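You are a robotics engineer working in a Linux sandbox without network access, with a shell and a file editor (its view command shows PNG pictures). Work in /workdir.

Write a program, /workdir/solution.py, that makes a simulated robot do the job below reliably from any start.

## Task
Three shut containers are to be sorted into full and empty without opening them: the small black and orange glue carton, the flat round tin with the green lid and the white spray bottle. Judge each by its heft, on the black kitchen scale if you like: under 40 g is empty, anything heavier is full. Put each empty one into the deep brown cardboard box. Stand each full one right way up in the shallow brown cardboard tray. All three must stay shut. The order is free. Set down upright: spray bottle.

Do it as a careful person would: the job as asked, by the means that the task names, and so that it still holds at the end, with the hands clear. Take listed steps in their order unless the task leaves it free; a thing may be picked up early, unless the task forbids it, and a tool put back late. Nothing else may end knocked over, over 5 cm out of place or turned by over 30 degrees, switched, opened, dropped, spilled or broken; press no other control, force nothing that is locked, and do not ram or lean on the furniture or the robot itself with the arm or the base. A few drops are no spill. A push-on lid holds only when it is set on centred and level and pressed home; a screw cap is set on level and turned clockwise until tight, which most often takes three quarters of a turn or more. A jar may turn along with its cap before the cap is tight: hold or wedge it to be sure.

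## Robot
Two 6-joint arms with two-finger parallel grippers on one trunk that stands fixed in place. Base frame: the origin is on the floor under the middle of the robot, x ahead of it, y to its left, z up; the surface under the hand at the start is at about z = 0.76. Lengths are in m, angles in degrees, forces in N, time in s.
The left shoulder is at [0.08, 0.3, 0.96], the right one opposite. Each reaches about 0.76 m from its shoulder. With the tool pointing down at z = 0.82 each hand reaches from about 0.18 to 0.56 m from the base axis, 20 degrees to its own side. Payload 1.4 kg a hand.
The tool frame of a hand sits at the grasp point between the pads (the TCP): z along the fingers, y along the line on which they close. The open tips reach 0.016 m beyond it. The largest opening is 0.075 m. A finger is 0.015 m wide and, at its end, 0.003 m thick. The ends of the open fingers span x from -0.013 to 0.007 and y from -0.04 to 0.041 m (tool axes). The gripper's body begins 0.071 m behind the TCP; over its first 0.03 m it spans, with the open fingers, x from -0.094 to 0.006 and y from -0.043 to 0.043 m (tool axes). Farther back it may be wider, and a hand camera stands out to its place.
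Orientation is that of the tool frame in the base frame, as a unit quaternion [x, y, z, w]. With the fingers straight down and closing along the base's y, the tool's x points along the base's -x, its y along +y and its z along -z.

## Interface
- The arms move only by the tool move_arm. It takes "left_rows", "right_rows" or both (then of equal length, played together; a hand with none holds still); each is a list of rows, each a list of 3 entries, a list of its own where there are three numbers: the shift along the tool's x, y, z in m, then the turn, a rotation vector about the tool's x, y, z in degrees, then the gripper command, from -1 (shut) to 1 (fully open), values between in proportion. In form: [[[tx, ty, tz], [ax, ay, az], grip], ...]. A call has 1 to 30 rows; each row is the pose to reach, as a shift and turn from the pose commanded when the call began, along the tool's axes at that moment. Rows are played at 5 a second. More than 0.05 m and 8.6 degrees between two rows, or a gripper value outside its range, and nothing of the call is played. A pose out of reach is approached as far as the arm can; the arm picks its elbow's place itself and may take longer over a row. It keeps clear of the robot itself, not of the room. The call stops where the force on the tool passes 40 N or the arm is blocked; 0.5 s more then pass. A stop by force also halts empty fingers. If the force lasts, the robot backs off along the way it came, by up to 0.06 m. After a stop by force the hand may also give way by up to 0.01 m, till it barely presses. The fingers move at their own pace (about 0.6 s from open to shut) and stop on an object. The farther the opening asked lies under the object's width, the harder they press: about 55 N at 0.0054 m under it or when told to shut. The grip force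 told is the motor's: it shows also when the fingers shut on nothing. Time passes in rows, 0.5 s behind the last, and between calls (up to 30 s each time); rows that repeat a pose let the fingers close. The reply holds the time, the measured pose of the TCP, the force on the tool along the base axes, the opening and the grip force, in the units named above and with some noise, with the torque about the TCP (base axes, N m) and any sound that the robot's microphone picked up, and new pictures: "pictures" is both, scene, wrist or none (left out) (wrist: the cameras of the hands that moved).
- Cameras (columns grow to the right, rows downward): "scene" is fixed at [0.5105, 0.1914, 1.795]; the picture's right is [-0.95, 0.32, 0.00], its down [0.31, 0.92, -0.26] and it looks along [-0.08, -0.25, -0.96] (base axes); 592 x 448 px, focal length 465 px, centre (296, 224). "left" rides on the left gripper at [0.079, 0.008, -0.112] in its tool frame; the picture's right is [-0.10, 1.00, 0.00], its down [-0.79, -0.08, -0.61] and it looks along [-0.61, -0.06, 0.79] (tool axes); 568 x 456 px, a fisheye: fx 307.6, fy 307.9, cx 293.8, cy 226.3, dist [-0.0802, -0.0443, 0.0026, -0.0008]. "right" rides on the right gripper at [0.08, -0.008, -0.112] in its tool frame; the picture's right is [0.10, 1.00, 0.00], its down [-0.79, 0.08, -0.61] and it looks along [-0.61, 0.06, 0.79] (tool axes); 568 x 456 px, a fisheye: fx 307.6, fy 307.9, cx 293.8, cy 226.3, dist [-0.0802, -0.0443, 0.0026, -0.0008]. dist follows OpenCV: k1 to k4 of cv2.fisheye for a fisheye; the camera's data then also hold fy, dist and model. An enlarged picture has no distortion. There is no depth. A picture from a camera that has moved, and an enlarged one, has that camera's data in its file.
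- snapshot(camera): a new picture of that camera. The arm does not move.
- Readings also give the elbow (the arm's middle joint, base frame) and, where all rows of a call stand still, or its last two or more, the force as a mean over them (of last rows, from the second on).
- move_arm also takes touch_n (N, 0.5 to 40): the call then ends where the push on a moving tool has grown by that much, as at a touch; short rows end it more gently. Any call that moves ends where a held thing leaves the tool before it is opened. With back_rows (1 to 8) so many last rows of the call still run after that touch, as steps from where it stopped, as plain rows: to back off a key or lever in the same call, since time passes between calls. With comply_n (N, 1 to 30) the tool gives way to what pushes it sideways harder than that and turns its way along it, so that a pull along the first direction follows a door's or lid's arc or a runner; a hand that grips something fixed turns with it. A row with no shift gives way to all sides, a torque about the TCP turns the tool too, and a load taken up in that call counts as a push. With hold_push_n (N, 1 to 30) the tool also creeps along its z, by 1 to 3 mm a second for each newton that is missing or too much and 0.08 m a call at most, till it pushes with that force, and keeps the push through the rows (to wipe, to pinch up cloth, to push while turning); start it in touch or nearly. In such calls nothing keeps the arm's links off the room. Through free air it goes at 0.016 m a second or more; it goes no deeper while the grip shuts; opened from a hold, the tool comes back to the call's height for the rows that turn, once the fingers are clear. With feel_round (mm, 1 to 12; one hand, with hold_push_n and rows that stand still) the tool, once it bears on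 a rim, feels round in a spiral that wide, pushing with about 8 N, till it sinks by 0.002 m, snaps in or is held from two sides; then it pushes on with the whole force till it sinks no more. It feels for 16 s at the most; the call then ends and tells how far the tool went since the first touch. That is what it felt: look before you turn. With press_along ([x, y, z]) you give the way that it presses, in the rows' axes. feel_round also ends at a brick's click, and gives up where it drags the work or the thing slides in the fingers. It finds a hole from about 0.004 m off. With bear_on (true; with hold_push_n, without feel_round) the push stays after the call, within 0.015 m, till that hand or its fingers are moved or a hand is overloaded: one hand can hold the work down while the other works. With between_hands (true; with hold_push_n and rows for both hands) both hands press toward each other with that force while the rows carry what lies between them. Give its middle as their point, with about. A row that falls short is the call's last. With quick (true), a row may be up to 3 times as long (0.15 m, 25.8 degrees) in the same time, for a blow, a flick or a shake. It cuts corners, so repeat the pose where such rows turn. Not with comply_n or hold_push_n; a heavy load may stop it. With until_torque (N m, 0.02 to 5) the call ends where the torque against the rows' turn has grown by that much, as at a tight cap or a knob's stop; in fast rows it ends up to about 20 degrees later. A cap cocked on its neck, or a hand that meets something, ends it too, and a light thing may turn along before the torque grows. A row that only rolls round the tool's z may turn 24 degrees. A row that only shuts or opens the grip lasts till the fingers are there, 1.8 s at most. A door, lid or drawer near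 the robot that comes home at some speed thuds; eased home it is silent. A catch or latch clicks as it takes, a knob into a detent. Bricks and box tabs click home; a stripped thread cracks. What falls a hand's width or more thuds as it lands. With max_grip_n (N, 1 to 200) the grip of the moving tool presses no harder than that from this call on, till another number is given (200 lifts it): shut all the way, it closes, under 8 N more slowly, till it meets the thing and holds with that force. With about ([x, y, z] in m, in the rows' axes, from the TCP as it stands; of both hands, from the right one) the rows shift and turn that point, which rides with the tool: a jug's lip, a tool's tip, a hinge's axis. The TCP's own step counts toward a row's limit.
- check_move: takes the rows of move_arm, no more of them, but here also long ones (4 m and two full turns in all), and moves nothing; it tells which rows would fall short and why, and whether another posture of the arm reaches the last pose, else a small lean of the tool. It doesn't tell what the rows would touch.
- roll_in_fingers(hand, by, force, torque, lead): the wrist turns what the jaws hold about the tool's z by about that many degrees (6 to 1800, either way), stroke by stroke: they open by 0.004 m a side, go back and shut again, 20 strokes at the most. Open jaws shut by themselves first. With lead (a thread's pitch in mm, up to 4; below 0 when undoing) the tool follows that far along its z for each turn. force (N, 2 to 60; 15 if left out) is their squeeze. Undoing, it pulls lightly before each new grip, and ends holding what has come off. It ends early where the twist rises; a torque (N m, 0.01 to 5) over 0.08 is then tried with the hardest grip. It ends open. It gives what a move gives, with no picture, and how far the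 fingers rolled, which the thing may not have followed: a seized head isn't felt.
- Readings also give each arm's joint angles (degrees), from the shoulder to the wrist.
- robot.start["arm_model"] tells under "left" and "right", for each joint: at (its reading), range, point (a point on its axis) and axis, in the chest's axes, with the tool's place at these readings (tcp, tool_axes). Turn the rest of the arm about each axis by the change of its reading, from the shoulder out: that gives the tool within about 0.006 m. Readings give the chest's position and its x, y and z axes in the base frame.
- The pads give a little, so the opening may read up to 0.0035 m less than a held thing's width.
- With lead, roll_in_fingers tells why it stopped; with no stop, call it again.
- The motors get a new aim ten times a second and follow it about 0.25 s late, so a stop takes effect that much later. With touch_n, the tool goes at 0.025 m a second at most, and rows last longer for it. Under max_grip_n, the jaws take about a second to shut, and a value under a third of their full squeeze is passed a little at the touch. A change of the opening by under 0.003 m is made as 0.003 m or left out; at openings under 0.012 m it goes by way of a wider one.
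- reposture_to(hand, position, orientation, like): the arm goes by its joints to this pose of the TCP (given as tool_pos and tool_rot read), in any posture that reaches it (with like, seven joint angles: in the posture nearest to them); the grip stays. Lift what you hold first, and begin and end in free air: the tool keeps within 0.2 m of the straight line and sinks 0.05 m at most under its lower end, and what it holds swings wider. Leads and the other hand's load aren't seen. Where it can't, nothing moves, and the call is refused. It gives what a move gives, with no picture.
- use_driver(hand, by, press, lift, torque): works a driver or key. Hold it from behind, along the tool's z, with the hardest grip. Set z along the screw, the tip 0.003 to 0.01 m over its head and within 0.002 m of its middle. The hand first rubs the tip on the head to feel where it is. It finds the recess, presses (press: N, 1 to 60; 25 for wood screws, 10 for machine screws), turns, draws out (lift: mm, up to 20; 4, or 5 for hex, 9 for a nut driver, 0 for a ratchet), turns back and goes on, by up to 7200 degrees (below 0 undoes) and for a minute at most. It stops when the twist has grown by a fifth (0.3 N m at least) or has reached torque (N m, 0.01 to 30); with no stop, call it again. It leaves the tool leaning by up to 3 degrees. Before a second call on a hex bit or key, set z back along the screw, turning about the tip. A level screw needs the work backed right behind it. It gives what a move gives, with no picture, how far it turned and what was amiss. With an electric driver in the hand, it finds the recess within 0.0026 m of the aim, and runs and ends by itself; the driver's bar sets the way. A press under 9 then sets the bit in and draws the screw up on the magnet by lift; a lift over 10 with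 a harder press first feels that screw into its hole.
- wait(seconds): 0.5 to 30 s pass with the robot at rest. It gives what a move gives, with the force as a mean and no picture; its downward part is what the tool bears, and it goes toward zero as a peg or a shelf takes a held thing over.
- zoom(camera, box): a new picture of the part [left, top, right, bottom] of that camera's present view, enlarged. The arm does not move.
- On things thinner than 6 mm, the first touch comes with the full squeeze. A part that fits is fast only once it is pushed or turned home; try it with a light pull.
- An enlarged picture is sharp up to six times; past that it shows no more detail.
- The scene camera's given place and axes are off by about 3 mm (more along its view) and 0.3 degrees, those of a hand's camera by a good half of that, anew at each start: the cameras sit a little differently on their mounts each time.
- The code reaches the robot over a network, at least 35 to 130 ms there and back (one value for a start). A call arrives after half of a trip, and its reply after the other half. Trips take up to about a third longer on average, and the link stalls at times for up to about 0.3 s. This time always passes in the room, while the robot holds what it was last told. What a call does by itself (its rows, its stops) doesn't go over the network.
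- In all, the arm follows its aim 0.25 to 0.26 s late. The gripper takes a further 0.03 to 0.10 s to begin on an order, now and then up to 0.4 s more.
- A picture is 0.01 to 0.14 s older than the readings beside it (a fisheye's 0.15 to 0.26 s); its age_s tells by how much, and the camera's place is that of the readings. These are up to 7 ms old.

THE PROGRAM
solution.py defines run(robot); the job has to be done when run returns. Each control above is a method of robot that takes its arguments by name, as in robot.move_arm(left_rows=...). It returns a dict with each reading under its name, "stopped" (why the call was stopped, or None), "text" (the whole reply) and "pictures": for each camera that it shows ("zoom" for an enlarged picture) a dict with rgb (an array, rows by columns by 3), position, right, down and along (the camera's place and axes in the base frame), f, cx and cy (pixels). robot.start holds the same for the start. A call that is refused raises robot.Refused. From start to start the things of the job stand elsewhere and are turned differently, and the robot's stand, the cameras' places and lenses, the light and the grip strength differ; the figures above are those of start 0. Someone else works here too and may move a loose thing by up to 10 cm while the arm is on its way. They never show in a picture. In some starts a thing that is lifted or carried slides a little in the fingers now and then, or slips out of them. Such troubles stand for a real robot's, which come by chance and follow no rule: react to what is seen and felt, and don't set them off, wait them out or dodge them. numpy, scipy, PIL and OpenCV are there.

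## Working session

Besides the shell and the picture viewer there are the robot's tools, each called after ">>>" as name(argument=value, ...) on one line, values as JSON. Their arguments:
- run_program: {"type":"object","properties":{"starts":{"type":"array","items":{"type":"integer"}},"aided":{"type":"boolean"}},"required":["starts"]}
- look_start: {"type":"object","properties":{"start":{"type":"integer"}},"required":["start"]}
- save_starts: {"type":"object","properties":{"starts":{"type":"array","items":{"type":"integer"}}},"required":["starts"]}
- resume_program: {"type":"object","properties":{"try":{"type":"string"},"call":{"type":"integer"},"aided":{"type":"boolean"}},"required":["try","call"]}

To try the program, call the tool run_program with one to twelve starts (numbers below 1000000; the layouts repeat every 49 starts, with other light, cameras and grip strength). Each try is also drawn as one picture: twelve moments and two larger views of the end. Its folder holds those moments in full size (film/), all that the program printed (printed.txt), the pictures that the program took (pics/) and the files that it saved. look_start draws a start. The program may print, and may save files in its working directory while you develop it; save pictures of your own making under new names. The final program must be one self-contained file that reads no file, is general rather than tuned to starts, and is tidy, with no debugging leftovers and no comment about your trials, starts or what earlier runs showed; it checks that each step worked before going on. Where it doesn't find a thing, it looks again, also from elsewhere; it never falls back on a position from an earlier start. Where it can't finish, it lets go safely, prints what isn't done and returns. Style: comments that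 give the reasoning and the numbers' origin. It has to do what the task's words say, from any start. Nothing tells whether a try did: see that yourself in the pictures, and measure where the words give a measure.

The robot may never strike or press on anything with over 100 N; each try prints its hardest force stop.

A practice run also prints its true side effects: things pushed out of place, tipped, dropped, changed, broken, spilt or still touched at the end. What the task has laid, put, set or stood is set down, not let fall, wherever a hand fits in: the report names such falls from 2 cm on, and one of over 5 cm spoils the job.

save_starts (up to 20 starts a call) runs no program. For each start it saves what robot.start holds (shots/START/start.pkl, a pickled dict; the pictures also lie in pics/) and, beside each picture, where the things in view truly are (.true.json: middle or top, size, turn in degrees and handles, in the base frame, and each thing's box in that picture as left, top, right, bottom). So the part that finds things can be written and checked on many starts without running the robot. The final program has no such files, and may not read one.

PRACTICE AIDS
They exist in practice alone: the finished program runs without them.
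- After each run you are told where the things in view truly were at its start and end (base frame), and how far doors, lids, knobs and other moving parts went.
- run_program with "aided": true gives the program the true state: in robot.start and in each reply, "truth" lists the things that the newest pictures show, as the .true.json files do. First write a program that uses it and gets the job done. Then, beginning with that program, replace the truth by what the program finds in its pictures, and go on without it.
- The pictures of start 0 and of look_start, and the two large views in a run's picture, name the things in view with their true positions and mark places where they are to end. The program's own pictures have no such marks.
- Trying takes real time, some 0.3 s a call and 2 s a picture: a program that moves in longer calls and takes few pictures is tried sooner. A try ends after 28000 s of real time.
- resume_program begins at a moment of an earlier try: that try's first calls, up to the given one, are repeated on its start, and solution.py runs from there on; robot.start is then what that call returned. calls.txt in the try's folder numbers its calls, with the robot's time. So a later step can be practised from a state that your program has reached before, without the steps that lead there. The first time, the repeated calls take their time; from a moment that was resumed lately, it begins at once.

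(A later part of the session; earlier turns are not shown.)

```bash
cd /workdir; ps aux | grep -c python; ps aux | grep python | head; ls src dev; wc -l src/*; cat /tmp/a.txt /tmp/b.txt | tail -20; cat src/00_head.py src/10_shapes.py
```

```text
2
agent     2738  0.0  0.0   4320  2636 ?        S    15:04   0:00 grep python
dev:
build.sh
cam.py
cover.py
data.py
edge.py
kin.py
m.png
m2.png
mont.py
p1.py
p2.py
reg.pkl
sol.py
t1.py
t10.py
t11.py
t2.py
t3.py
t4.py
t5.py
t6.py
t7.py
t8.py
t9.py
v1.py
v2.py
v3.py
v4.py
x1.py
x2.py
x3.py
x4.py
x5.py
x6.py
x_base.py

src:
00_head.py
10_shapes.py
20_vision.py
25_display.py
30_arm.py
40_plan.py
   55 src/00_head.py
  213 src/10_shapes.py
  206 src/20_vision.py
   45 src/25_display.py
  241 src/30_arm.py
  340 src/40_plan.py
 1100 total
0 2s cR>sc(-10 m20) cR>bo(-10 m10) bR>tr(75 m22) STUCK ['tin']
1 4s cL>ta(0 m23) cR>sc(0 m23) cR>bo(0 m10) tR>sc(30 m16) tR>ta(20 m17) tL>tr(20 m17) bL>tr(75 m21 c2.8 sk)
2 6s cR>sc(20 m23) cR>bo(20 m10) bR>tr(75 m22) tR>sc(45 m14 c2.5) tR>ta(20 m17) tL>tr(38 m12)
3 1s cR>sc(10 m23) cR>bo(10 m10) tR>sc(30 m16) tR>tr(20 m14) bR>tr(75 m21 c2.7 sk)
4 1s cR>sc(0 m22) cR>bo(20 m10) tL>ta(45 m14 c2.0) tR>sc(20 m17) tR>tr(45 m8) bR>tr(88 m21 c2.7 sk)
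5 2s cR>sc(20 m22) cR>bo(20 m10) tR>sc(38 m15) tR>ta(20 m17) tL>tr(20 m16) bL>tr(75 m21)
6 2s cR>sc(-10 m20) cR>bo(0 m10) tR>sc(20 m17) tR>tr(30 m14) bL>tr(48 m22)
7 2s cR>sc(10 m23) cR>bo(0 m10) tR>sc(45 m14) tR>ta(20 m17) tL>tr(20 m17) bL>tr(48 m22)
8 2s cR>sc(0 m23) cR>bo(0 m10) tR>sc(10 m17) tR>tr(38 m12) bR>tr(75 m21)
9 60s cR>sc(10 m23 c2.4) cR>bo(20 m10) tR>sc(45 m14 c1.8) bL>tr(48 m22) tR>ta(20 m17) tL>tr(45 m9)
10 4s cR>sc(-20 m17 c1.9) cR>bo(30 m10) tR>sc(38 m15) tR>ta(20 m17) tL>tr(20 m17) bR>ta(88 m67 c3.1 sk) bL>tr(48 m22)
"""Sort a glue carton, a tin and a spray bottle into full (tray) and empty (deep box).

The scene camera finds the things. The hand cameras correct the arms' readings against those
things and check each one again just before the hand closes on it or sets it down. A thing is
hefted as it is lifted; what is too light for the arm to feel is weighed on the scale. Every
move is planned against the known shapes, and the job goes on from a fresh look after each step,
so a thing that was moved or has slipped is simply found and taken again.

Lengths are in m, forces in N and angles in radians unless a name or comment says otherwise.
"""
import copy
import functools
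import itertools

import cv2
import numpy as np
from scipy.spatial import ConvexHull
from scipy.spatial.transform import Rotation

TABLE = 0.76                      # height of the table top, from the robot's description
EMPTY_BELOW = 40                  # grams, from the task
UP = np.array([0.0, 0.0, 1.0])
rad = np.radians
norm = np.linalg.norm


def turn(axis, angle):
    """Rotation matrices about the axis 0, 1 or 2 (x, y, z) for an angle or an array of them."""
    angle = np.asarray(angle, float)
    i, j = (axis + 1) % 3, (axis + 2) % 3
    matrix = np.zeros(angle.shape + (3, 3))
    matrix[..., axis, axis] = 1
    matrix[..., i, i] = matrix[..., j, j] = np.cos(angle)
    matrix[..., j, i] = np.sin(angle)
    matrix[..., i, j] = -np.sin(angle)
    return matrix


def rotation(vector):
    return Rotation.from_rotvec(vector).as_matrix()


def rotation_vector(matrix):
    return Rotation.from_matrix(matrix).as_rotvec()


def wrap(angle):
    return (angle + np.pi) % (2 * np.pi) - np.pi


def unit(vectors):
    vectors = np.asarray(vectors, float)
    return vectors / (norm(vectors, axis=-1, keepdims=True) + 1e-12)


# ---------------------------------------------------------------------------------------------
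# Shapes. Their sizes were measured on enlarged pictures of the things.
# ---------------------------------------------------------------------------------------------

# How the colour changes on crossing an edge inwards, as (brightness, red over green, green over
# blue). Such steps survive changes of light far better than the colours themselves.
ANY_STEP = np.zeros(3)
GREENER = unit([0, -1, -0.2])
BLACKER = unit([-0.5, -1, -0.4])
WHITER = unit([1, -0.5, -0.4])
BRIGHTER = unit([1, 0, 0])
MORE_ORANGE = unit([1, 1, 1])
# Bounds on the same three numbers, wide enough for shade, glare and the cameras' colour casts.
BROWN = ([0, 0.15, 0.3], [9, 1, 1.1])
ORANGE = ([4, 0.22, 0.15], [9, 9, 9])
NOT_RED = ([0, -9, -9], [9, 0.12, 9])
GREEN = ([0, -9, -9], [9, -0.08, 9])
WHITE = ([4.9, -0.25, -0.25], [9, 0.25, 0.3])
GREY = ([0, -0.3, -0.3], [5.1, 0.3, 0.35])


def oblong(x0, x1, y0, y1, z):
    return np.array([[x0, y0, z], [x1, y0, z], [x1, y1, z], [x0, y1, z]], float)


def block(x0, x1, y0, y1, z0, z1):
    return np.vstack([oblong(x0, x1, y0, y1, z0), oblong(x0, x1, y0, y1, z1)])


def ring(half_x, half_y, z, corner=None, count=24):
    """A level ellipse or, given a corner radius, a rounded oblong; counter-clockwise."""
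    angle = (np.arange(count) + 0.5) * 2 * np.pi / count
    way = np.c_[np.cos(angle), np.sin(angle)]
    half = np.array([half_x, half_y])
    flat = way * half if corner is None else np.sign(way) * (half - corner) + way * corner
    return np.c_[flat, np.full(count, z)]


def round_part(*radii_and_heights, count=24):
    return np.vstack([ring(r, r, z, count=count) for r, z in radii_and_heights])


def along_segments(starts, ends, inward, step, spacing):
    """Edge samples as rows of: point, stretch of edge it stands for, way inwards, colour step."""
    counts = np.maximum(1, np.round(norm(ends - starts, axis=1) / spacing)).astype(int)
    which = np.repeat(np.arange(len(starts)), counts)
    place = np.arange(counts.sum()) - np.repeat(np.cumsum(counts) - counts, counts) + 0.5
    stretch = ((ends - starts) / counts[:, None])[which]
    return np.stack([starts[which] + stretch * place[:, None], stretch, inward[which],
                     np.tile(step, (len(which), 1))], axis=1)


def outline(corners, step=ANY_STEP, spacing=0.005):
    """Edge samples of a level, counter-clockwise polygon."""
    corners = np.asarray(corners, float)
    ends = np.roll(corners, -1, axis=0)
    return along_segments(corners, ends, unit(np.cross(UP, ends - corners)), step, spacing)


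class Part:
    """A convex piece of a thing. With a colour step, its silhouette is looked for in pictures."""

    def __init__(self, corners, step=None):
        hull = ConvexHull(corners)
        self.corners, self.step, self.facets = corners, step, hull.equations
        self.planes = np.unique(hull.equations.round(6), axis=0)
        self.seams = np.array([(i, j, *np.delete(hull.simplices[i], k))
                               for i, row in enumerate(hull.neighbors)
                               for k, j in enumerate(row) if i < j])

    def silhouette(self, eye):
        faces_eye = self.facets @ np.append(eye, 1) > 0
        seams = self.seams[faces_eye[self.seams[:, 0]] != faces_eye[self.seams[:, 1]]]
        starts, ends = self.corners[seams[:, 2]], self.corners[seams[:, 3]]
        inward = unit(self.corners.mean(axis=0) - (starts + ends) / 2)
        return along_segments(starts, ends, inward, self.step, 0.005)

    def distance(self, points):
        """Signed distance; near corners it errs on the safe, small side."""
        return (self.planes[:, :3] @ points.T + self.planes[:, 3:]).max(axis=0)

    def hides(self, points, eye):
        """Whether more than 2 mm of this part lie between each point and the eye."""
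        height = points @ self.planes[:, :3].T + self.planes[:, 3] + 0.0004
        slope = unit(eye - points) @ self.planes[:, :3].T + 1e-12
        enter = np.where(slope < 0, -height / slope, 0).max(axis=1).clip(0)
        leave = np.where(slope > 0, -height / slope, np.inf).min(axis=1)
        return np.minimum(leave, norm(eye - points, axis=1)) > enter + 0.002


class Shape:
    """What a thing looks like. The first part of a fixture is what things stand on.

    marks: painted or creased edges. plan: the level outlines by which it is first spotted.
    tints: oblongs on it, each with the least and the most that its colour can be.
    """

    def __init__(self, parts, marks=(), plan=(), period=0, tints=()):
        self.parts, self.marks, self.plan, self.tints = parts, list(marks), plan, tints
        self.period = rad(period)             # the turn after which it looks the same again
        self.corners = np.vstack([part.corners for part in parts])
        self.height = self.corners[:, 2].max()
        self.radius = norm(self.corners[:, :2], axis=1).max()
        seams = np.vstack([part.corners[part.seams[:, 2:]] for part in parts])
        skin = np.vstack([self.corners, along_segments(*seams.swapaxes(0, 1), seams[:, 0], ANY_STEP, 0.015)[:, 0]])
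        self.skin = skin[np.unique(np.round(skin / 0.018), axis=0, return_index=True)[1]]


def open_box(a, b, height):
    """A cardboard box with half sides a and b, 3 mm walls and a floor 4 mm over the table."""
    walls = [(-a, a, -b, 0.003 - b), (-a, a, b - 0.003, b),
             (-a, 0.003 - a, -b, b), (a - 0.003, a, -b, b)]
    parts = [Part(block(-a, a, -b, b, 0, FLOOR))] + [Part(block(*wall, 0, height)) for wall in walls]
    rim, floor, foot = (outline(oblong(inset - a, a - inset, inset - b, b - inset, z), spacing=0.01)
                        for inset, z in ((0.0015, height), (0.003, FLOOR), (0, 0)))
    return Shape(parts, [rim, floor, foot], rim, 180, [(oblong(-0.09, 0.09, -0.04, 0.04, height), BROWN)])


def carton_shape():
    label = outline([(-0.047, 0.0034, 0.026), (-0.039, -0.008, 0.026), (0.033, -0.008, 0.026),
                     (0.033, 0.0147, 0.026), (-0.039, 0.0147, 0.026)], MORE_ORANGE)
    bar = outline(oblong(-0.055, -0.0485, -0.014, 0.014, 0.026), BRIGHTER)
    body = Part(block(-0.059, 0.059, -0.017, 0.017, 0, 0.026), BLACKER)
    tabs = [Part(np.array([(x, side * (y + thick), z) for x, y in ((-0.059, 0.016), (-0.073, 0.019))
                           for thick in (0, 0.001) for z in (0.001, 0.025)])) for side in (1, -1)]
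    top = outline(oblong(-0.059, 0.059, -0.017, 0.017, 0.026), BLACKER, 0.008)
    tints = [(oblong(-0.035, 0.03, -0.006, 0.013, 0.026), ORANGE), (oblong(0.037, 0.057, -0.014, 0.014, 0.026), NOT_RED)]
    return Shape([body] + tabs, [label, bar], np.vstack([top, label, bar]), 360, tints)


def tin_shape():
    lid = Part(round_part((0.0325, 0.009), (0.0325, 0.016), (0.0305, 0.019), count=32), GREENER)
    body = Part(round_part((0.029, 0), (0.029, 0.009), count=12))
    return Shape([lid, body], [], outline(ring(0.032, 0.032, 0.016, count=32), GREENER), 0,
                 [(oblong(-0.02, 0.02, -0.02, 0.02, 0.019), NOT_RED)])


def bottle_shape():
    """The neck's axis is the origin, and the nozzle points along -x."""
    body = np.vstack([ring(0.053, 0.029, 0.003), ring(0.053, 0.029, 0.1), ring(0.04, 0.025, 0.135),
                      ring(0.013, 0.013, 0.185)])
    parts = [Part(body, ANY_STEP),
             Part(round_part((0.013, 0.185), (0.013, 0.207), count=12), ANY_STEP),
             Part(round_part((0.0162, 0.207), (0.0162, 0.227), count=12), GREENER),
             Part(round_part((0.0105, 0.227), (0.0105, 0.238), count=8)),
             Part(np.vstack([block(-0.044, 0.041, -0.0115, 0.0115, 0.238, 0.255),
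                             oblong(-0.043, 0.029, -0.0115, 0.0115, 0.27)]), ANY_STEP),
             Part(block(0.028, 0.041, -0.0115, 0.0115, 0.227, 0.238)),
             Part(block(-0.058, -0.044, -0.008, 0.008, 0.252, 0.267), GREENER),
             Part(block(-0.046, -0.032, -0.007, 0.007, 0.2, 0.24))]
    plan = [outline(oblong(-0.044, 0.036, -0.0115, 0.0115, 0.267), WHITER, 0.008),
            outline(oblong(-0.058, -0.044, -0.008, 0.008, 0.267), GREENER, 0.003)]
    tints = [(oblong(-0.036, 0.024, -0.006, 0.006, 0.27), WHITE), (oblong(-0.054, -0.048, -0.004, 0.004, 0.267), GREEN)]
    return Shape(parts, [], np.vstack(plan), 360, tints)


def scale_shape():
    """The display is on the -x side, and the tare button beside it."""
    slab = Part(np.vstack([ring(0.11, 0.085, z, corner=0.02) for z in (0.003, 0.018)]), BLACKER)
    button = Part(block(-0.096, -0.076, -0.065, -0.045, 0.018, 0.022))
    display = outline(oblong(DISPLAY_X - 0.012, DISPLAY_X + 0.012, -0.03, 0.03, 0.018), BRIGHTER)
    top = outline(ring(0.11, 0.085, 0.018, corner=0.02, count=8), BLACKER, 0.012)
    return Shape([slab, button], [display], np.vstack([top, display]), 360,
                 [(oblong(-0.06, 0.09, -0.07, 0.07, 0.018), GREY)])


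FLOOR = 0.004
DISPLAY_X = -0.086
SHAPES = {"box": open_box(0.1175, 0.0625, 0.085), "tray": open_box(0.122, 0.067, 0.025),
          "scale": scale_shape(), "bottle": bottle_shape(), "carton": carton_shape(),
          "tin": tin_shape()}


class Thing:
    """A shape at a place: the middle of its underside, and its turn about the vertical."""

    def __init__(self, name, place, yaw, shape=None):
        self.name, self.shape = name, shape or SHAPES[name]
        self.place, self.yaw = np.array(place, float), float(yaw)
        self.axes = turn(2, self.yaw)

    def moved(self, shift=0.0, spin=0.0):
        return Thing(self.name, self.place + shift, self.yaw + spin, self.shape)

    def local(self, points):
        return (points - self.place) @ self.axes

    def world(self, points):
        return np.asarray(points) @ self.axes.T + self.place

    def distance(self, points, bare=False):
        """Signed distances to the thing (`bare`: without its floor); beyond 8 cm a lower bound."""
        x, y, z = np.moveaxis(points - self.place, -1, 0)
        result = np.maximum(np.sqrt(x * x + y * y) - self.shape.radius, z - self.shape.height)
        near = result < 0.08
        if near.any():
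            local = self.local(points[near])
            result[near] = np.min([part.distance(local) for part in self.shape.parts[bare:]], axis=0)
        return result

    def hides(self, points, eye):
        points, eye = self.local(points), self.local(eye)
        return np.any([part.hides(points, eye) for part in self.shape.parts], axis=0)

    def edges(self, eye):
        """The edge samples (see along_segments) to be expected from that eye, in the base frame."""
        rows = np.vstack(self.shape.marks + [part.silhouette(self.local(eye))
                                             for part in self.shape.parts if part.step is not None])
        rows[:, :3] = rows[:, :3] @ self.axes.T
        rows[:, 0] += self.place
        return rows
```

```bash
cd /workdir; cat src/20_vision.py src/25_display.py
```

```text
# ---------------------------------------------------------------------------------------------
# Seeing
# ---------------------------------------------------------------------------------------------

def step_strength(change, step):
    """How well a change of colour fits the expected step: its size, less where it runs against."""
    size = norm(change, axis=-1)
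    return np.where(np.any(step, axis=-1), (size + (change * step).sum(axis=-1)) / 2, size)


def sample(image, pixels):
    """Bilinear samples at an array of (column, row); a pixel's middle is at +0.5."""
    grid = (pixels.reshape(len(pixels), -1, 2) - 0.5).astype(np.float32)
    values = cv2.remap(image, grid[..., 0], grid[..., 1], cv2.INTER_LINEAR)
    return values.reshape(pixels.shape[:-1] + image.shape[2:])


class View:
    """A picture with its camera. `usable` is 0 where the robot or the lens's rim is in the way."""

    def __init__(self, picture):
        self.rgb = picture["rgb"]
        self.eye = np.array(picture["position"], float)
        self.axes = rotation(rotation_vector(
            np.array([picture["right"], picture["down"], picture["along"]]).T))
        self.focal = np.array([picture["f"], picture.get("fy", picture["f"])])
        self.centre = np.array([picture["cx"], picture["cy"]])
        self.fisheye = picture.get("dist")
        # Logarithms turn a shadow into a plain offset of the brightness; the 8 tames dark grain.
        log = np.log(cv2.GaussianBlur(self.rgb.astype(np.float32), (0, 0), 0.7) + 8)
        self.colour = np.dstack([log.mean(axis=-1), 2 * (log[..., 0] - log[..., 1]),
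                                 1.5 * (log[..., 1] - log[..., 2])])
        self.usable = np.zeros(self.rgb.shape[:2], np.float32)
        self.usable[3:-3, 3:-3] = 1
        if self.fisheye is not None:
            rows, columns = np.indices(self.usable.shape)
            off_axis = np.hypot(columns - self.centre[0], rows - self.centre[1])
            self.usable[off_axis > 0.88 * self.focal[0]] = 0

    def project(self, points):
        seen = (np.asarray(points) - self.eye) @ self.axes
        if self.fisheye is None:
            return self.centre + self.focal * seen[..., :2] / np.maximum(seen[..., 2:], 1e-3)
        aside = norm(seen[..., :2], axis=-1, keepdims=True) + 1e-12
        angle = np.minimum(np.arctan2(aside, seen[..., 2:]), 1.25)  # the lens model folds back later
        bent = angle * np.polyval([*self.fisheye[::-1], 1], angle ** 2)
        return self.centre + self.focal * seen[..., :2] * bent / aside

    def shift(self, change, pivot):
        """Move the camera: a rotation vector about the pivot, then a shift."""
        spin = rotation(change[:3])
        self.eye, self.axes = pivot + spin @ (self.eye - pivot) + change[3:], spin @ self.axes

    def block_out(self, corners):
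        """Mark what a convex body covers as unusable (its chords are sampled, as they bend)."""
        chords = corners[:, None, None] + (corners[None, :, None] - corners[:, None, None]) \
            * np.linspace(0, 1, 5)[:, None]
        hull = cv2.convexHull(self.project(chords.reshape(-1, 3)).astype(np.int32))
        cv2.fillConvexPoly(self.usable, hull, 0)

    def shows(self, points, things=()):
        shown = sample(self.usable, self.project(points)) > 0.5
        for thing in things:
            shown &= ~thing.hides(points, self.eye)
        return shown

    def normals(self, edges):
        """Pixels, inward normals and lengths in the picture of these edge samples."""
        pixels = self.project(edges[:, 0])
        along = self.project(edges[:, 0] + edges[:, 1]) - pixels
        normal = unit(along[:, ::-1] * [-1, 1])
        inward = self.project(edges[:, 0] + 0.001 * edges[:, 2]) - pixels
        normal[(normal * inward).sum(axis=1) < 0] *= -1
        return pixels, normal, norm(along, axis=1)

    def nearest_edges(self, pixels, normal, steps, reach):
        """Offset along each normal of the best edge within reach, and its clearness (0 to 1)."""
        offsets = np.arange(-reach - 1, reach + 1.01, 0.5)
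        line = pixels[:, None] + normal[:, None] * offsets[:, None]
        sideways = normal[:, None, ::-1] * [-1, 1]
        profile = sum(sample(self.colour, line + k * sideways) for k in (-1.5, 0, 1.5)) / 3
        strength = step_strength((profile[:, 4:] - profile[:, :-4]) / 2, steps[:, None])
        offsets = offsets[2:-2]
        # The root keeps a strong edge nearby from drawing the match off a fair one right here.
        peak = strength >= np.maximum(np.roll(strength, 1, axis=1), np.roll(strength, -1, axis=1))
        peak[:, [0, -1]] = False
        best = (peak * np.sqrt(strength.clip(0)) * np.exp(-(offsets / reach) ** 2)).argmax(axis=1)
        found = np.take_along_axis(strength * peak, best[:, None], axis=1)[:, 0]
        return offsets[best], np.clip((found - GRAIN) / (CLEAR_EDGE - GRAIN), 0, 1)


GRAIN, CLEAR_EDGE = 0.015, 0.06    # change of log colour per pixel: the table's grain, a real edge
CELL = 0.0025                      # cell of the search grid: about one pixel of the scene camera


def edge_map(slopes, direction, step):
    """Where a picture has an edge whose inside lies in that direction (0 to 1, a cell's leeway)."""
    cos, sin = np.cos(direction), np.sin(direction)
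    across = step_strength(cos * slopes[0] + sin * slopes[1], step)
    along = norm(cos * slopes[1] - sin * slopes[0], axis=-1)
    return cv2.dilate(np.clip((across - along) / CLEAR_EDGE, 0, 1).astype(np.float32), np.ones((2, 2)))


def candidates(view, name, shape, level, area, count):
    """The best places for a shape standing at that level within (x0, x1, y0, y1).

    Redrawn as if seen from straight above at the height of the shape's plan, the picture shows
    that plan in its true size wherever it is, so only place and turn have to be tried.
    """
    pad = int(shape.radius / CELL) + 2
    xs, ys = (np.arange(low - pad * CELL, high + pad * CELL, CELL) for low, high in (area[:2], area[2:]))
    grid = np.stack(np.meshgrid(xs, ys, level + shape.plan[0, 0, 2], indexing="ij"), axis=-1)[:, :, 0]
    pixels = view.project(grid)
    pitch = norm(pixels[len(xs) // 2, 1:] - pixels[len(xs) // 2, :-1], axis=-1).mean()
    flat = sample(cv2.GaussianBlur(view.colour, (0, 0), max(0.1, 0.4 * pitch)), pixels)
    usable = cv2.erode(sample(view.usable, pixels), np.ones((3, 3))) > 0.9
    slopes, maps = np.gradient(flat, axis=(0, 1)), {}
    yaws = np.arange(0, shape.period + 1e-9, 2 * CELL / shape.radius)
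    best = np.zeros((len(xs) - 2 * pad, len(ys) - 2 * pad), np.float32)
    best_yaw = best.copy()
    for yaw in yaws:
        score = np.zeros_like(best)
        for point, _, inward, step in shape.plan:
            sector = round((np.arctan2(inward[1], inward[0]) + yaw) * 8 / np.pi) % 16
            if (sector, *step) not in maps:
                # What is out of sight counts as a faint edge: neither for nor against the place.
                maps[(sector, *step)] = np.where(usable, edge_map(slopes, sector * np.pi / 8, step),
                                                 np.float32(0.25))
            i, j = np.round((turn(2, yaw) @ point)[:2] / CELL).astype(int) + pad
            score += maps[(sector, *step)][i:i + score.shape[0], j:j + score.shape[1]]
        best_yaw[score > best] = yaw
        best = np.maximum(best, score)
    found = []
    for _ in range(count):
        i, j = np.unravel_index(best.argmax(), best.shape)
        place = (xs[i + pad] - CELL / 2, ys[j + pad] - CELL / 2, level)  # dilation adds half a cell
        found.append((best[i, j] / len(shape.plan), Thing(name, place, best_yaw[i, j], shape)))
        best[max(0, i - 5):i + 6, max(0, j - 5):j + 6] = 0
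    return found


def visible_edges(view, thing, others):
    """The thing's edges that this view should show, and what share of them all that is."""
    edges = thing.edges(view.eye)
    edges = edges[~thing.hides(edges[:, 0], view.eye)]
    shown = view.shows(edges[:, 0], [other for other in others if other.name != thing.name])
    length = norm(edges[:, 1], axis=1)
    return edges[shown], length[shown].sum() / length.sum()


def fit(view, things, leeways, others, reaches, camera=None):
    """Move things, and the camera if it has a prior, until their edges lie on the picture's.

    leeways: for each thing, how far off its place may be. reaches: the search width in pixels of
    each round. camera: (pivot, covariance, change made so far) of the camera's pose.
    Returns the fitted things, the camera's whole change and the covariance of that.
    """
    pivot, covariance, change = camera or (view.eye, np.eye(6) * 1e-12, np.zeros(6))
    state = np.r_[change, np.zeros(3 * len(things))]
    prior = np.diag(np.r_[np.zeros(6), np.outer(leeways, [1, 1, 6]).ravel() ** -2.0])
    prior[:6, :6] = np.linalg.inv(covariance)
    fitted, information = list(things), prior
    for reach in reaches:
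        rows, offsets, weights = [], [], []
        for k, thing in enumerate(fitted):
            edges = visible_edges(view, thing, others)[0]
            if len(edges) < 4:
                continue
            pixels, normal, length = view.normals(edges)
            offset, clear = view.nearest_edges(pixels, normal, edges[:, 3], reach)
            pull = np.stack([((view.project(edges[:, 0] + nudge) - pixels) * normal).sum(axis=1) / 1e-5
                             for nudge in np.eye(3) * 1e-5], axis=1)
            row = np.zeros((len(edges), len(state)))
            row[:, :3], row[:, 3:6] = np.cross(pull, edges[:, 0] - pivot), -pull
            row[:, 6 + 3 * k:9 + 3 * k] = np.c_[pull[:, :2], np.cross(edges[:, 0] - thing.place, pull)[:, 2]]
            rows.append(row)
            offsets.append(offset)
            weights.append(clear * length / 10)       # ten pixels of edge count as one measurement
        if not rows:
            break
        rows, offsets, weights = np.vstack(rows), np.concatenate(offsets), np.concatenate(weights)
        step = np.zeros(len(state))
        for _ in range(4):                            # edges that fit badly lose their say
            trust = weights / (1 + ((offsets - rows @ step) / (0.3 + reach / 4)) ** 2)
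            information = rows.T @ (rows * trust[:, None]) + prior
            step = np.linalg.solve(information, rows.T @ (trust * offsets) - prior @ state)
        state += step
        view.shift(step[:6], pivot)
        pivot = pivot + step[3:6]
        fitted = [thing.moved(np.append(delta[:2], 0), delta[2] * (thing.shape.period > 0))
                  for thing, delta in zip(things, state[6:].reshape(-1, 3))]
    return fitted, state[:6], np.linalg.inv(information)[:6, :6]


def support(view, thing, others):
    """The share of the thing's visible edges that the picture bears out, and the share visible."""
    edges, share = visible_edges(view, thing, others)
    if len(edges) < 4:
        return 0.0, 0.0
    pixels, normal, length = view.normals(edges)
    # The shapes are good to about 1.5 mm, which is several pixels from close by.
    leeway = max(1.0, 0.0015 * view.focal[0] / norm(edges[:, 0] - view.eye, axis=1).mean())
    offset, clear = view.nearest_edges(pixels, normal, edges[:, 3], 2 * leeway)
    return np.average(clear * (abs(offset) <= leeway), weights=length + 1e-9), share


# The display's characters, traced from enlarged pictures: 10 rows of 7 cells, ink from 0 to 9.
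GLYPHS = {
    "0": "0477740 3763683 6710286 7710177 7700178 7700178 7710177 6720286 3764682 0377730",
    "1": "0267400 4667400 4237400 0037400 0037400 0037400 0037400 0037400 2357633 6777777",
    "2": "1477751 4753685 4510187 0000386 0002772 0037730 0376200 3761000 6754444 6777777",
    "3": "0478751 4863685 3510286 0000384 0037840 0025773 0000187 5610188 5864686 1477751",
    "4": "0003760 0016760 0055660 0262660 0540660 3610660 6533773 5666776 0000660 0000660",
    "5": "3778884 4843331 5820000 5835530 5877884 3310287 0000078 4500187 5864784 1577740",
    "6": "0266651 2663574 4620121 6612310 6666773 6631376 6610067 5610177 3753575 0367741",
    "7": "5666676 3333476 0000472 0002750 0005610 0037400 0056100 0265000 0374000 0463000",
    "8": "1578751 5842585 6710286 4731484 0587850 3753584 7710187 7710188 5742586 1577751",
    "9": "1467740 4753673 6610176 6600177 5720377 2676677 0132177 2310275 4754772 1567620",
    "g": "1688467 5952598 8810188 8800078 8810188 6941498 2898588 0121088 4851496 1688861",
}


def glyphs_shown(view, scale):
    """The characters on the display from left to right, each as ink in 10 rows of 7 cells."""
    cell = 0.0002
    down, right = np.mgrid[-0.0114:0.0114:cell, -0.0294:0.0294:cell]
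    spots = np.stack([DISPLAY_X - down, -right, np.full(down.shape, 0.018)], axis=-1)
    if not view.shows(scale.world(spots[::20, ::20].reshape(-1, 3))).all():
        return []
    grey = sample(view.rgb.mean(axis=-1).astype(np.float32), view.project(scale.world(spots)))
    paper = cv2.morphologyEx(grey, cv2.MORPH_CLOSE, np.ones((25, 25)))    # wider than any stroke
    ink = 1 - grey / (paper + 1)
    ink = np.clip(ink / max(np.percentile(ink, 97), 0.1), 0, 1)
    _, _, boxes, _ = cv2.connectedComponentsWithStats((ink > 0.5).astype(np.uint8))
    # Real characters keep off the frame and cover more than 6 square mm.
    return [cv2.resize(ink[y:y + h, x:x + w], (7, 10), interpolation=cv2.INTER_AREA)
            for x, y, w, h, area in sorted(map(tuple, boxes[1:]))
            if area * cell ** 2 > 6e-6 and x > 0 and x + w < ink.shape[1]]


def read_display(view, scale):
    """Grams on the display, or None unless it clearly shows digits and a g."""
    text = ""
    for glyph in glyphs_shown(view, scale):
        likeness, character = max(
            (np.corrcoef(glyph.ravel(), [int(c) for c in cells.replace(" ", "")])[0, 1], character)
            for character, cells in GLYPHS.items())
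        text += character if likeness > 0.85 else "?"
    return int(text[:-1]) if text.endswith("g") and text[:-1].isdigit() else None
```

```bash
cd /workdir; cat src/30_arm.py
```

```text
# ---------------------------------------------------------------------------------------------
# The arms. A "pose" is (x, y, z, heading, tilt) of the TCP: the fingers close along a level
# line and point down, leaning by the tilt towards the heading. A carried thing stays upright
# as long as the tilt stays the same.
# ---------------------------------------------------------------------------------------------

SIDES = {"left": 1, "right": -1}
# Link sizes, read off robot.start["arm_model"]. Of its seven joint angles the third never moves.
MOVING_JOINTS = [0, 1, 3, 4, 5, 6]
UPPER_ARM, FOREARM, WRIST_LINK = 0.264, np.array([0.245, 0, 0.06]), 0.074
WRIST_TO_TCP = np.array([0.044, 0, 0.1663])
# The joints' ranges, less room for the allowances below and for keeping off stretched postures.
JOINT_LOW, JOINT_HIGH = rad([-100, -60, 23, -76, 15, -113]), rad([100, 110, 168, 85, 165, 113])
# Measured by holding a load and by approaching one pose from both sides.
STIFFNESS = np.array([80, 80, 80, 10, 10, 10.0])                   # N m per radian
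STICTION = rad([0.2, 0.65, 0.5, 0.5, 0.35, 0.3])
PARKED = rad([-55, -20, 60, 70, 90, 0])       # swung outwards and up, out of the scene camera's way
WIDE_OPEN = 0.075
# How wrong the readings may be (standard deviations): joint offsets, the tool's turn and shift,
# the base's shift, and last a turn and a shift that hold only near the present posture.
ERROR_SIZES = np.r_[rad([1, 1, 1, 2, 2, 2]), rad([2] * 3), [0.008] * 3, [0.01] * 3,
                    rad([0.4] * 3), [0.002] * 3]


class Trouble(Exception):
    """A step did not go as planned; the job goes on from a fresh look."""


def arm_base(side):
    return np.array([0.06, 0.3 * side, 0.96])


def forward(side, joints):
    """TCP, tool axes, and points along the arm (shoulder, elbow, forearm's end, wrist, its motor)."""
    q = np.moveaxis(joints, -1, 0)
    plane = turn(2, -side * q[0])
    shoulder = arm_base(side) + 0.02 * plane[..., 0]
    elbow = shoulder + UPPER_ARM * (plane @ turn(1, q[1]))[..., 2]
    forearm = plane @ turn(1, q[1] + q[2] - np.pi / 2)
    knuckle, link = elbow + forearm @ FOREARM, forearm @ turn(1, q[3])
    wrist = knuckle + WRIST_LINK * link[..., 0]
    axes = link @ turn(2, side * (q[4] - np.pi / 2)) @ turn(0, -side * q[5]) @ turn(1, np.pi / 2)
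    points = np.stack([shoulder, elbow, knuckle, wrist, wrist + 0.045 * link[..., 2]], axis=-2)
    return wrist + axes @ WRIST_TO_TCP, axes, points


def inverse(side, tcp, axes):
    """Joint angles for TCP places and tool axes, elbow up; NaN where the arm is too short."""
    wrist = tcp - axes @ WRIST_TO_TCP - arm_base(side)
    swing = np.arctan2(wrist[..., 1], wrist[..., 0])
    local = turn(2, -swing) @ axes
    yaw = np.arcsin(local[..., 1, 2].clip(-1, 1))
    pitch = np.arctan2(-local[..., 2, 2], local[..., 0, 2])
    rest = turn(2, -yaw) @ turn(1, -pitch) @ local
    out = np.hypot(wrist[..., 0], wrist[..., 1]) - 0.02 - WRIST_LINK * np.cos(pitch)
    up = wrist[..., 2] + WRIST_LINK * np.sin(pitch)
    fore = norm(FOREARM)
    cosine = (out ** 2 + up ** 2 - UPPER_ARM ** 2 - fore ** 2) / (2 * UPPER_ARM * fore)
    bend = np.arccos(np.where(abs(cosine) <= 1, cosine, np.nan))
    shoulder = np.arctan2(out, up) - np.arctan2(fore * np.sin(bend), UPPER_ARM + fore * np.cos(bend))
    elbow = bend + np.arctan2(FOREARM[2], FOREARM[0])
    return np.stack([-side * swing, shoulder, elbow, pitch - shoulder - elbow + np.pi / 2,
                     np.pi / 2 + side * yaw, -side * np.arctan2(rest[..., 2, 1], rest[..., 1, 1])], axis=-1)


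def pose_axes(poses):
    return turn(2, poses[..., 3]) @ turn(1, np.pi - poses[..., 4])


def raised(poses, by):
    return poses + np.multiply.outer(by, [0, 0, 1, 0, 0])


def finger_outline(gap):
    """Corners of both fingers in the tool frame: three-cornered plates that thicken to the root."""
    levels = [(0.016, -0.013, 0.003), (0, -0.027, 0.008), (-0.025, -0.05, 0.015), (-0.05, -0.095, 0.028)]
    return [np.array([(x, side * (gap / 2 + y), z) for z, back, thick in levels
                      for x in (0.007, back) for y in (0, thick)]) for side in (1, -1)]


@functools.cache
def hand_balls(gap):
    """The hand as balls (x, y, z, radius) in the tool frame, sized from pictures of it."""
    balls = []
    for z, back, thick in [(0.0145, -0.013, 0.003), (0.007, -0.021, 0.006), (-0.002, -0.029, 0.009),
                           (-0.013, -0.039, 0.012), (-0.026, -0.051, 0.016), (-0.042, -0.08, 0.026)]:
        r = thick / 2
        for x in np.linspace(0.007 - r, back + r, 2 + int((0.007 - back) / (0.005 + thick))):
            balls += [(x, side * (gap / 2 + r), z, r) for side in (1, -1)]
    balls += [(x, y, -0.066, 0.012) for x in np.linspace(-0.084, -0.004, 6)
              for y in np.linspace(-0.036, 0.036, 5)]                                   # racks
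    balls += [(x, y, -0.093, 0.022) for x in (-0.074, -0.044, -0.014) for y in (-0.022, 0, 0.022)]
    balls += [(-0.044, 0, z, 0.035) for z in (-0.12, -0.145)]                           # wrist
    balls += [(x, 0, -0.125, 0.012) for x in (0.01, 0.03, 0.05)] + [(0.085, 0, -0.12, 0.026)]  # camera
    return np.array(balls)


class Arm:
    """One arm: its readings, what is known of their errors, and moves that allow for soft joints."""

    def __init__(self, robot, name):
        self.robot, self.name, self.side = robot, name, SIDES[name]
        self.errors, self.doubt = np.zeros(21), np.diag(ERROR_SIZES ** 2)
        self.looked_from = None        # joints at the last look with the hand's camera
        self.grasp = None              # how it holds a thing, if it does
        self.load = 0.0                # the weight that the commands allow for
        self.grip = 1.0
        self.note(robot.start)
        self.command, self.command_known = self.joints, False

    def note(self, reply):
        self.joints = rad(np.array(reply[self.name + "_joint angles"])[MOVING_JOINTS])
        self.tcp = np.array(reply[self.name + "_tool_pos"])
        self.axes = Rotation.from_quat(reply[self.name + "_tool_rot"]).as_matrix()
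        self.gap = reply[self.name + "_finger_gap"]
        exact = inverse(self.side, self.tcp, self.axes)     # the pose is read finer than the angles
        if np.all(abs(exact - self.joints) < rad(0.3)):
            self.joints = exact

    def truly(self, joints, errors=None):
        """Where the TCP, the tool's axes and the arm really are at these readings."""
        e = self.errors if errors is None else errors
        tcp, axes, points = forward(self.side, joints + e[:6])
        shift = e[12:15] + e[18:]
        return tcp + axes @ e[9:12] + shift, axes @ rotation(e[6:9] + e[15:18]), points + shift

    def joints_for(self, poses, slack=0.0):
        """The readings at which the hand really is in these poses; NaN where it can't be."""
        e = self.errors
        axes = pose_axes(poses) @ rotation(e[6:9] + e[15:18]).T
        joints = inverse(self.side, poses[..., :3] - e[12:15] - e[18:] - axes @ e[9:12], axes) - e[:6]
        within = np.all((joints > JOINT_LOW - slack) & (joints < JOINT_HIGH + slack), axis=-1, keepdims=True)
        return np.where(within, joints, np.nan)

    def pose(self):
        tcp, axes, _ = self.truly(self.joints)
        heading = np.arctan2(-axes[0, 1], axes[1, 1])
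        return np.r_[tcp, heading, np.arctan2(axes[:, 2] @ turn(2, heading)[:, 0], -axes[2, 2])]

    def expect(self):
        """Before a look: how the errors act on the hand's pose here, and that pose's covariance."""
        if self.looked_from is not None:
            # The local errors fade over some 30 degrees of joint travel.
            kept = np.exp(-norm(self.joints - self.looked_from) / rad(30))
            fade = np.r_[np.ones(15), np.full(6, kept)]
            self.errors = self.errors * fade
            self.doubt = self.doubt * np.outer(fade, fade) + np.diag((1 - fade ** 2) * ERROR_SIZES ** 2)
        self.looked_from = self.joints
        tcp, axes, _ = self.truly(self.joints)
        nudged = [self.truly(self.joints, self.errors + nudge) for nudge in np.eye(21) * 1e-5]
        effect = np.array([np.r_[rotation_vector(a @ axes.T), p - tcp] for p, a, _ in nudged]).T / 1e-5
        return effect, effect @ self.doubt @ effect.T

    def learn(self, effect, before, change, after):
        """Kalman update: a look has moved the hand's pose by `change` and shrunk its covariance."""
        gain = self.doubt @ effect.T @ np.linalg.inv(before)
        self.errors = self.errors + gain @ change
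        self.doubt = self.doubt - gain @ (before - after) @ gain.T

    def sag(self, joints):
        """How far each joint gives under one newton hanging from the TCP."""
        height = forward(self.side, joints)[0][..., 2]
        lever = np.stack([forward(self.side, joints + nudge)[0][..., 2] - height
                          for nudge in np.eye(6) * 1e-5], axis=-1) / 1e-5
        return -lever / STIFFNESS

    def play(self, commands, stride, **options):
        """Command a path in joint space at `stride` metres a row, starting and ending softly."""
        commands = np.vstack([self.command, commands])
        tcp, axes, _ = forward(self.side, commands)
        turned = norm(rotation_vector(axes[1:] @ np.swapaxes(axes[:-1], 1, 2)), axis=1)
        # 3.3 radians to the metre keep a 4 cm stride under the limit of 8.6 degrees a row.
        way = np.r_[0, np.cumsum(np.maximum(norm(np.diff(tcp, axis=0), axis=1), turned / 3.3) + 1e-9)]
        count = int(way[-1] / stride) + 3
        pace = np.minimum(1, np.minimum(np.arange(1, count + 1), np.arange(count, 0, -1)) / 2.9)
        marks = np.r_[np.cumsum(pace) / pace.sum() * way[-1], way[-1]]
        stations = np.stack([np.interp(marks, way, angles) for angles in commands.T], axis=1)
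        for part in np.array_split(stations, -(-len(stations) // 30)):
            origin, frame, _ = forward(self.side, self.command)
            tcp, axes, _ = forward(self.side, part)
            rows = [[shift.tolist(), np.degrees(spin).tolist(), self.grip]
                    for shift, spin in zip((tcp - origin) @ frame, rotation_vector(frame.T @ axes))]
            reply = self.robot.move_arm(**{self.name + "_rows": rows}, **options)
            self.note(reply)
            self.command = part[-1]
            if reply["stopped"]:
                # The robot has changed its command; it now lies about where the hand is.
                self.command, self.command_known = self.joints - self.load * self.sag(self.joints), False
                raise Trouble(reply["stopped"])

    def follow(self, path, stride, trim=0.0):
        """Follow a joint path, leading each joint by its stiction and by its sag under the load."""
        path = np.atleast_2d(path)
        if np.isnan(path).any():
            raise Trouble(f"the {self.name} arm can't reach along its way")
        lean, leans = np.zeros(6), []
        for move in np.diff(np.vstack([self.joints, path]), axis=0):
            lean = np.clip(lean + move / rad(0.2), -1, 1)
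            leans.append(lean)
        self.play(path + STICTION * leans - self.load * self.sag(path) + trim, stride)

    def way_to(self, start, end):
        """Poses on the straight line; the heading turns by way of the arm's own direction."""
        ends = np.array([start, end])
        share = np.linspace(0, 1, 2 + int(max(norm(end[:3] - start[:3]) / 0.012,
                                              abs(wrap(end[3] - start[3])) / 0.1)))
        poses = start + np.outer(share, end - start)
        bearing = np.arctan2(*(poses[:, :2] - arm_base(self.side)[:2]).T[::-1])
        poses[:, 3] = bearing + np.interp(share, [0, 1], wrap(ends[:, 3] - bearing[[0, -1]]))
        return poses

    def go(self, pose, stride, within=None, tries=3):
        """Go straight to a pose and, if asked, correct until the TCP is that near. Returns the miss."""
        path = self.joints_for(self.way_to(self.pose(), pose)[1:], slack=rad(3))
        self.follow(path, stride)
        trim = 0.0
        for _ in range(tries if within else 0):
            if norm(self.pose()[:3] - pose[:3]) < within:
                break
            trim = trim + 0.5 * (path[-1] - self.joints)
            self.follow(path[-1], stride, trim)
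        return self.pose()[:3] - pose[:3]

    def open(self, gap):
        self.grip = float(np.clip(2 * gap / WIDE_OPEN - 1, -1, 1))
        self.note(self.robot.move_arm(**{self.name + "_rows": [[[0, 0, 0], [0, 0, 0], self.grip]] * 2}))

    def shut(self, force):
        self.grip = -1.0
        self.note(self.robot.move_arm(**{self.name + "_rows": [[[0, 0, 0], [0, 0, 0], -1]] * 4},
                                      max_grip_n=force))

    def anchor(self, joints):
        """Give an absolute command, so that the relative rows after it count from a known pose."""
        tcp, axes, _ = forward(self.side, joints)
        self.note(self.robot.reposture_to(hand=self.name, position=tcp.tolist(),
                                          orientation=Rotation.from_matrix(axes).as_quat().tolist(),
                                          like=np.insert(np.degrees(joints), 2, 0).tolist()))
        self.command, self.command_known = joints, True
```

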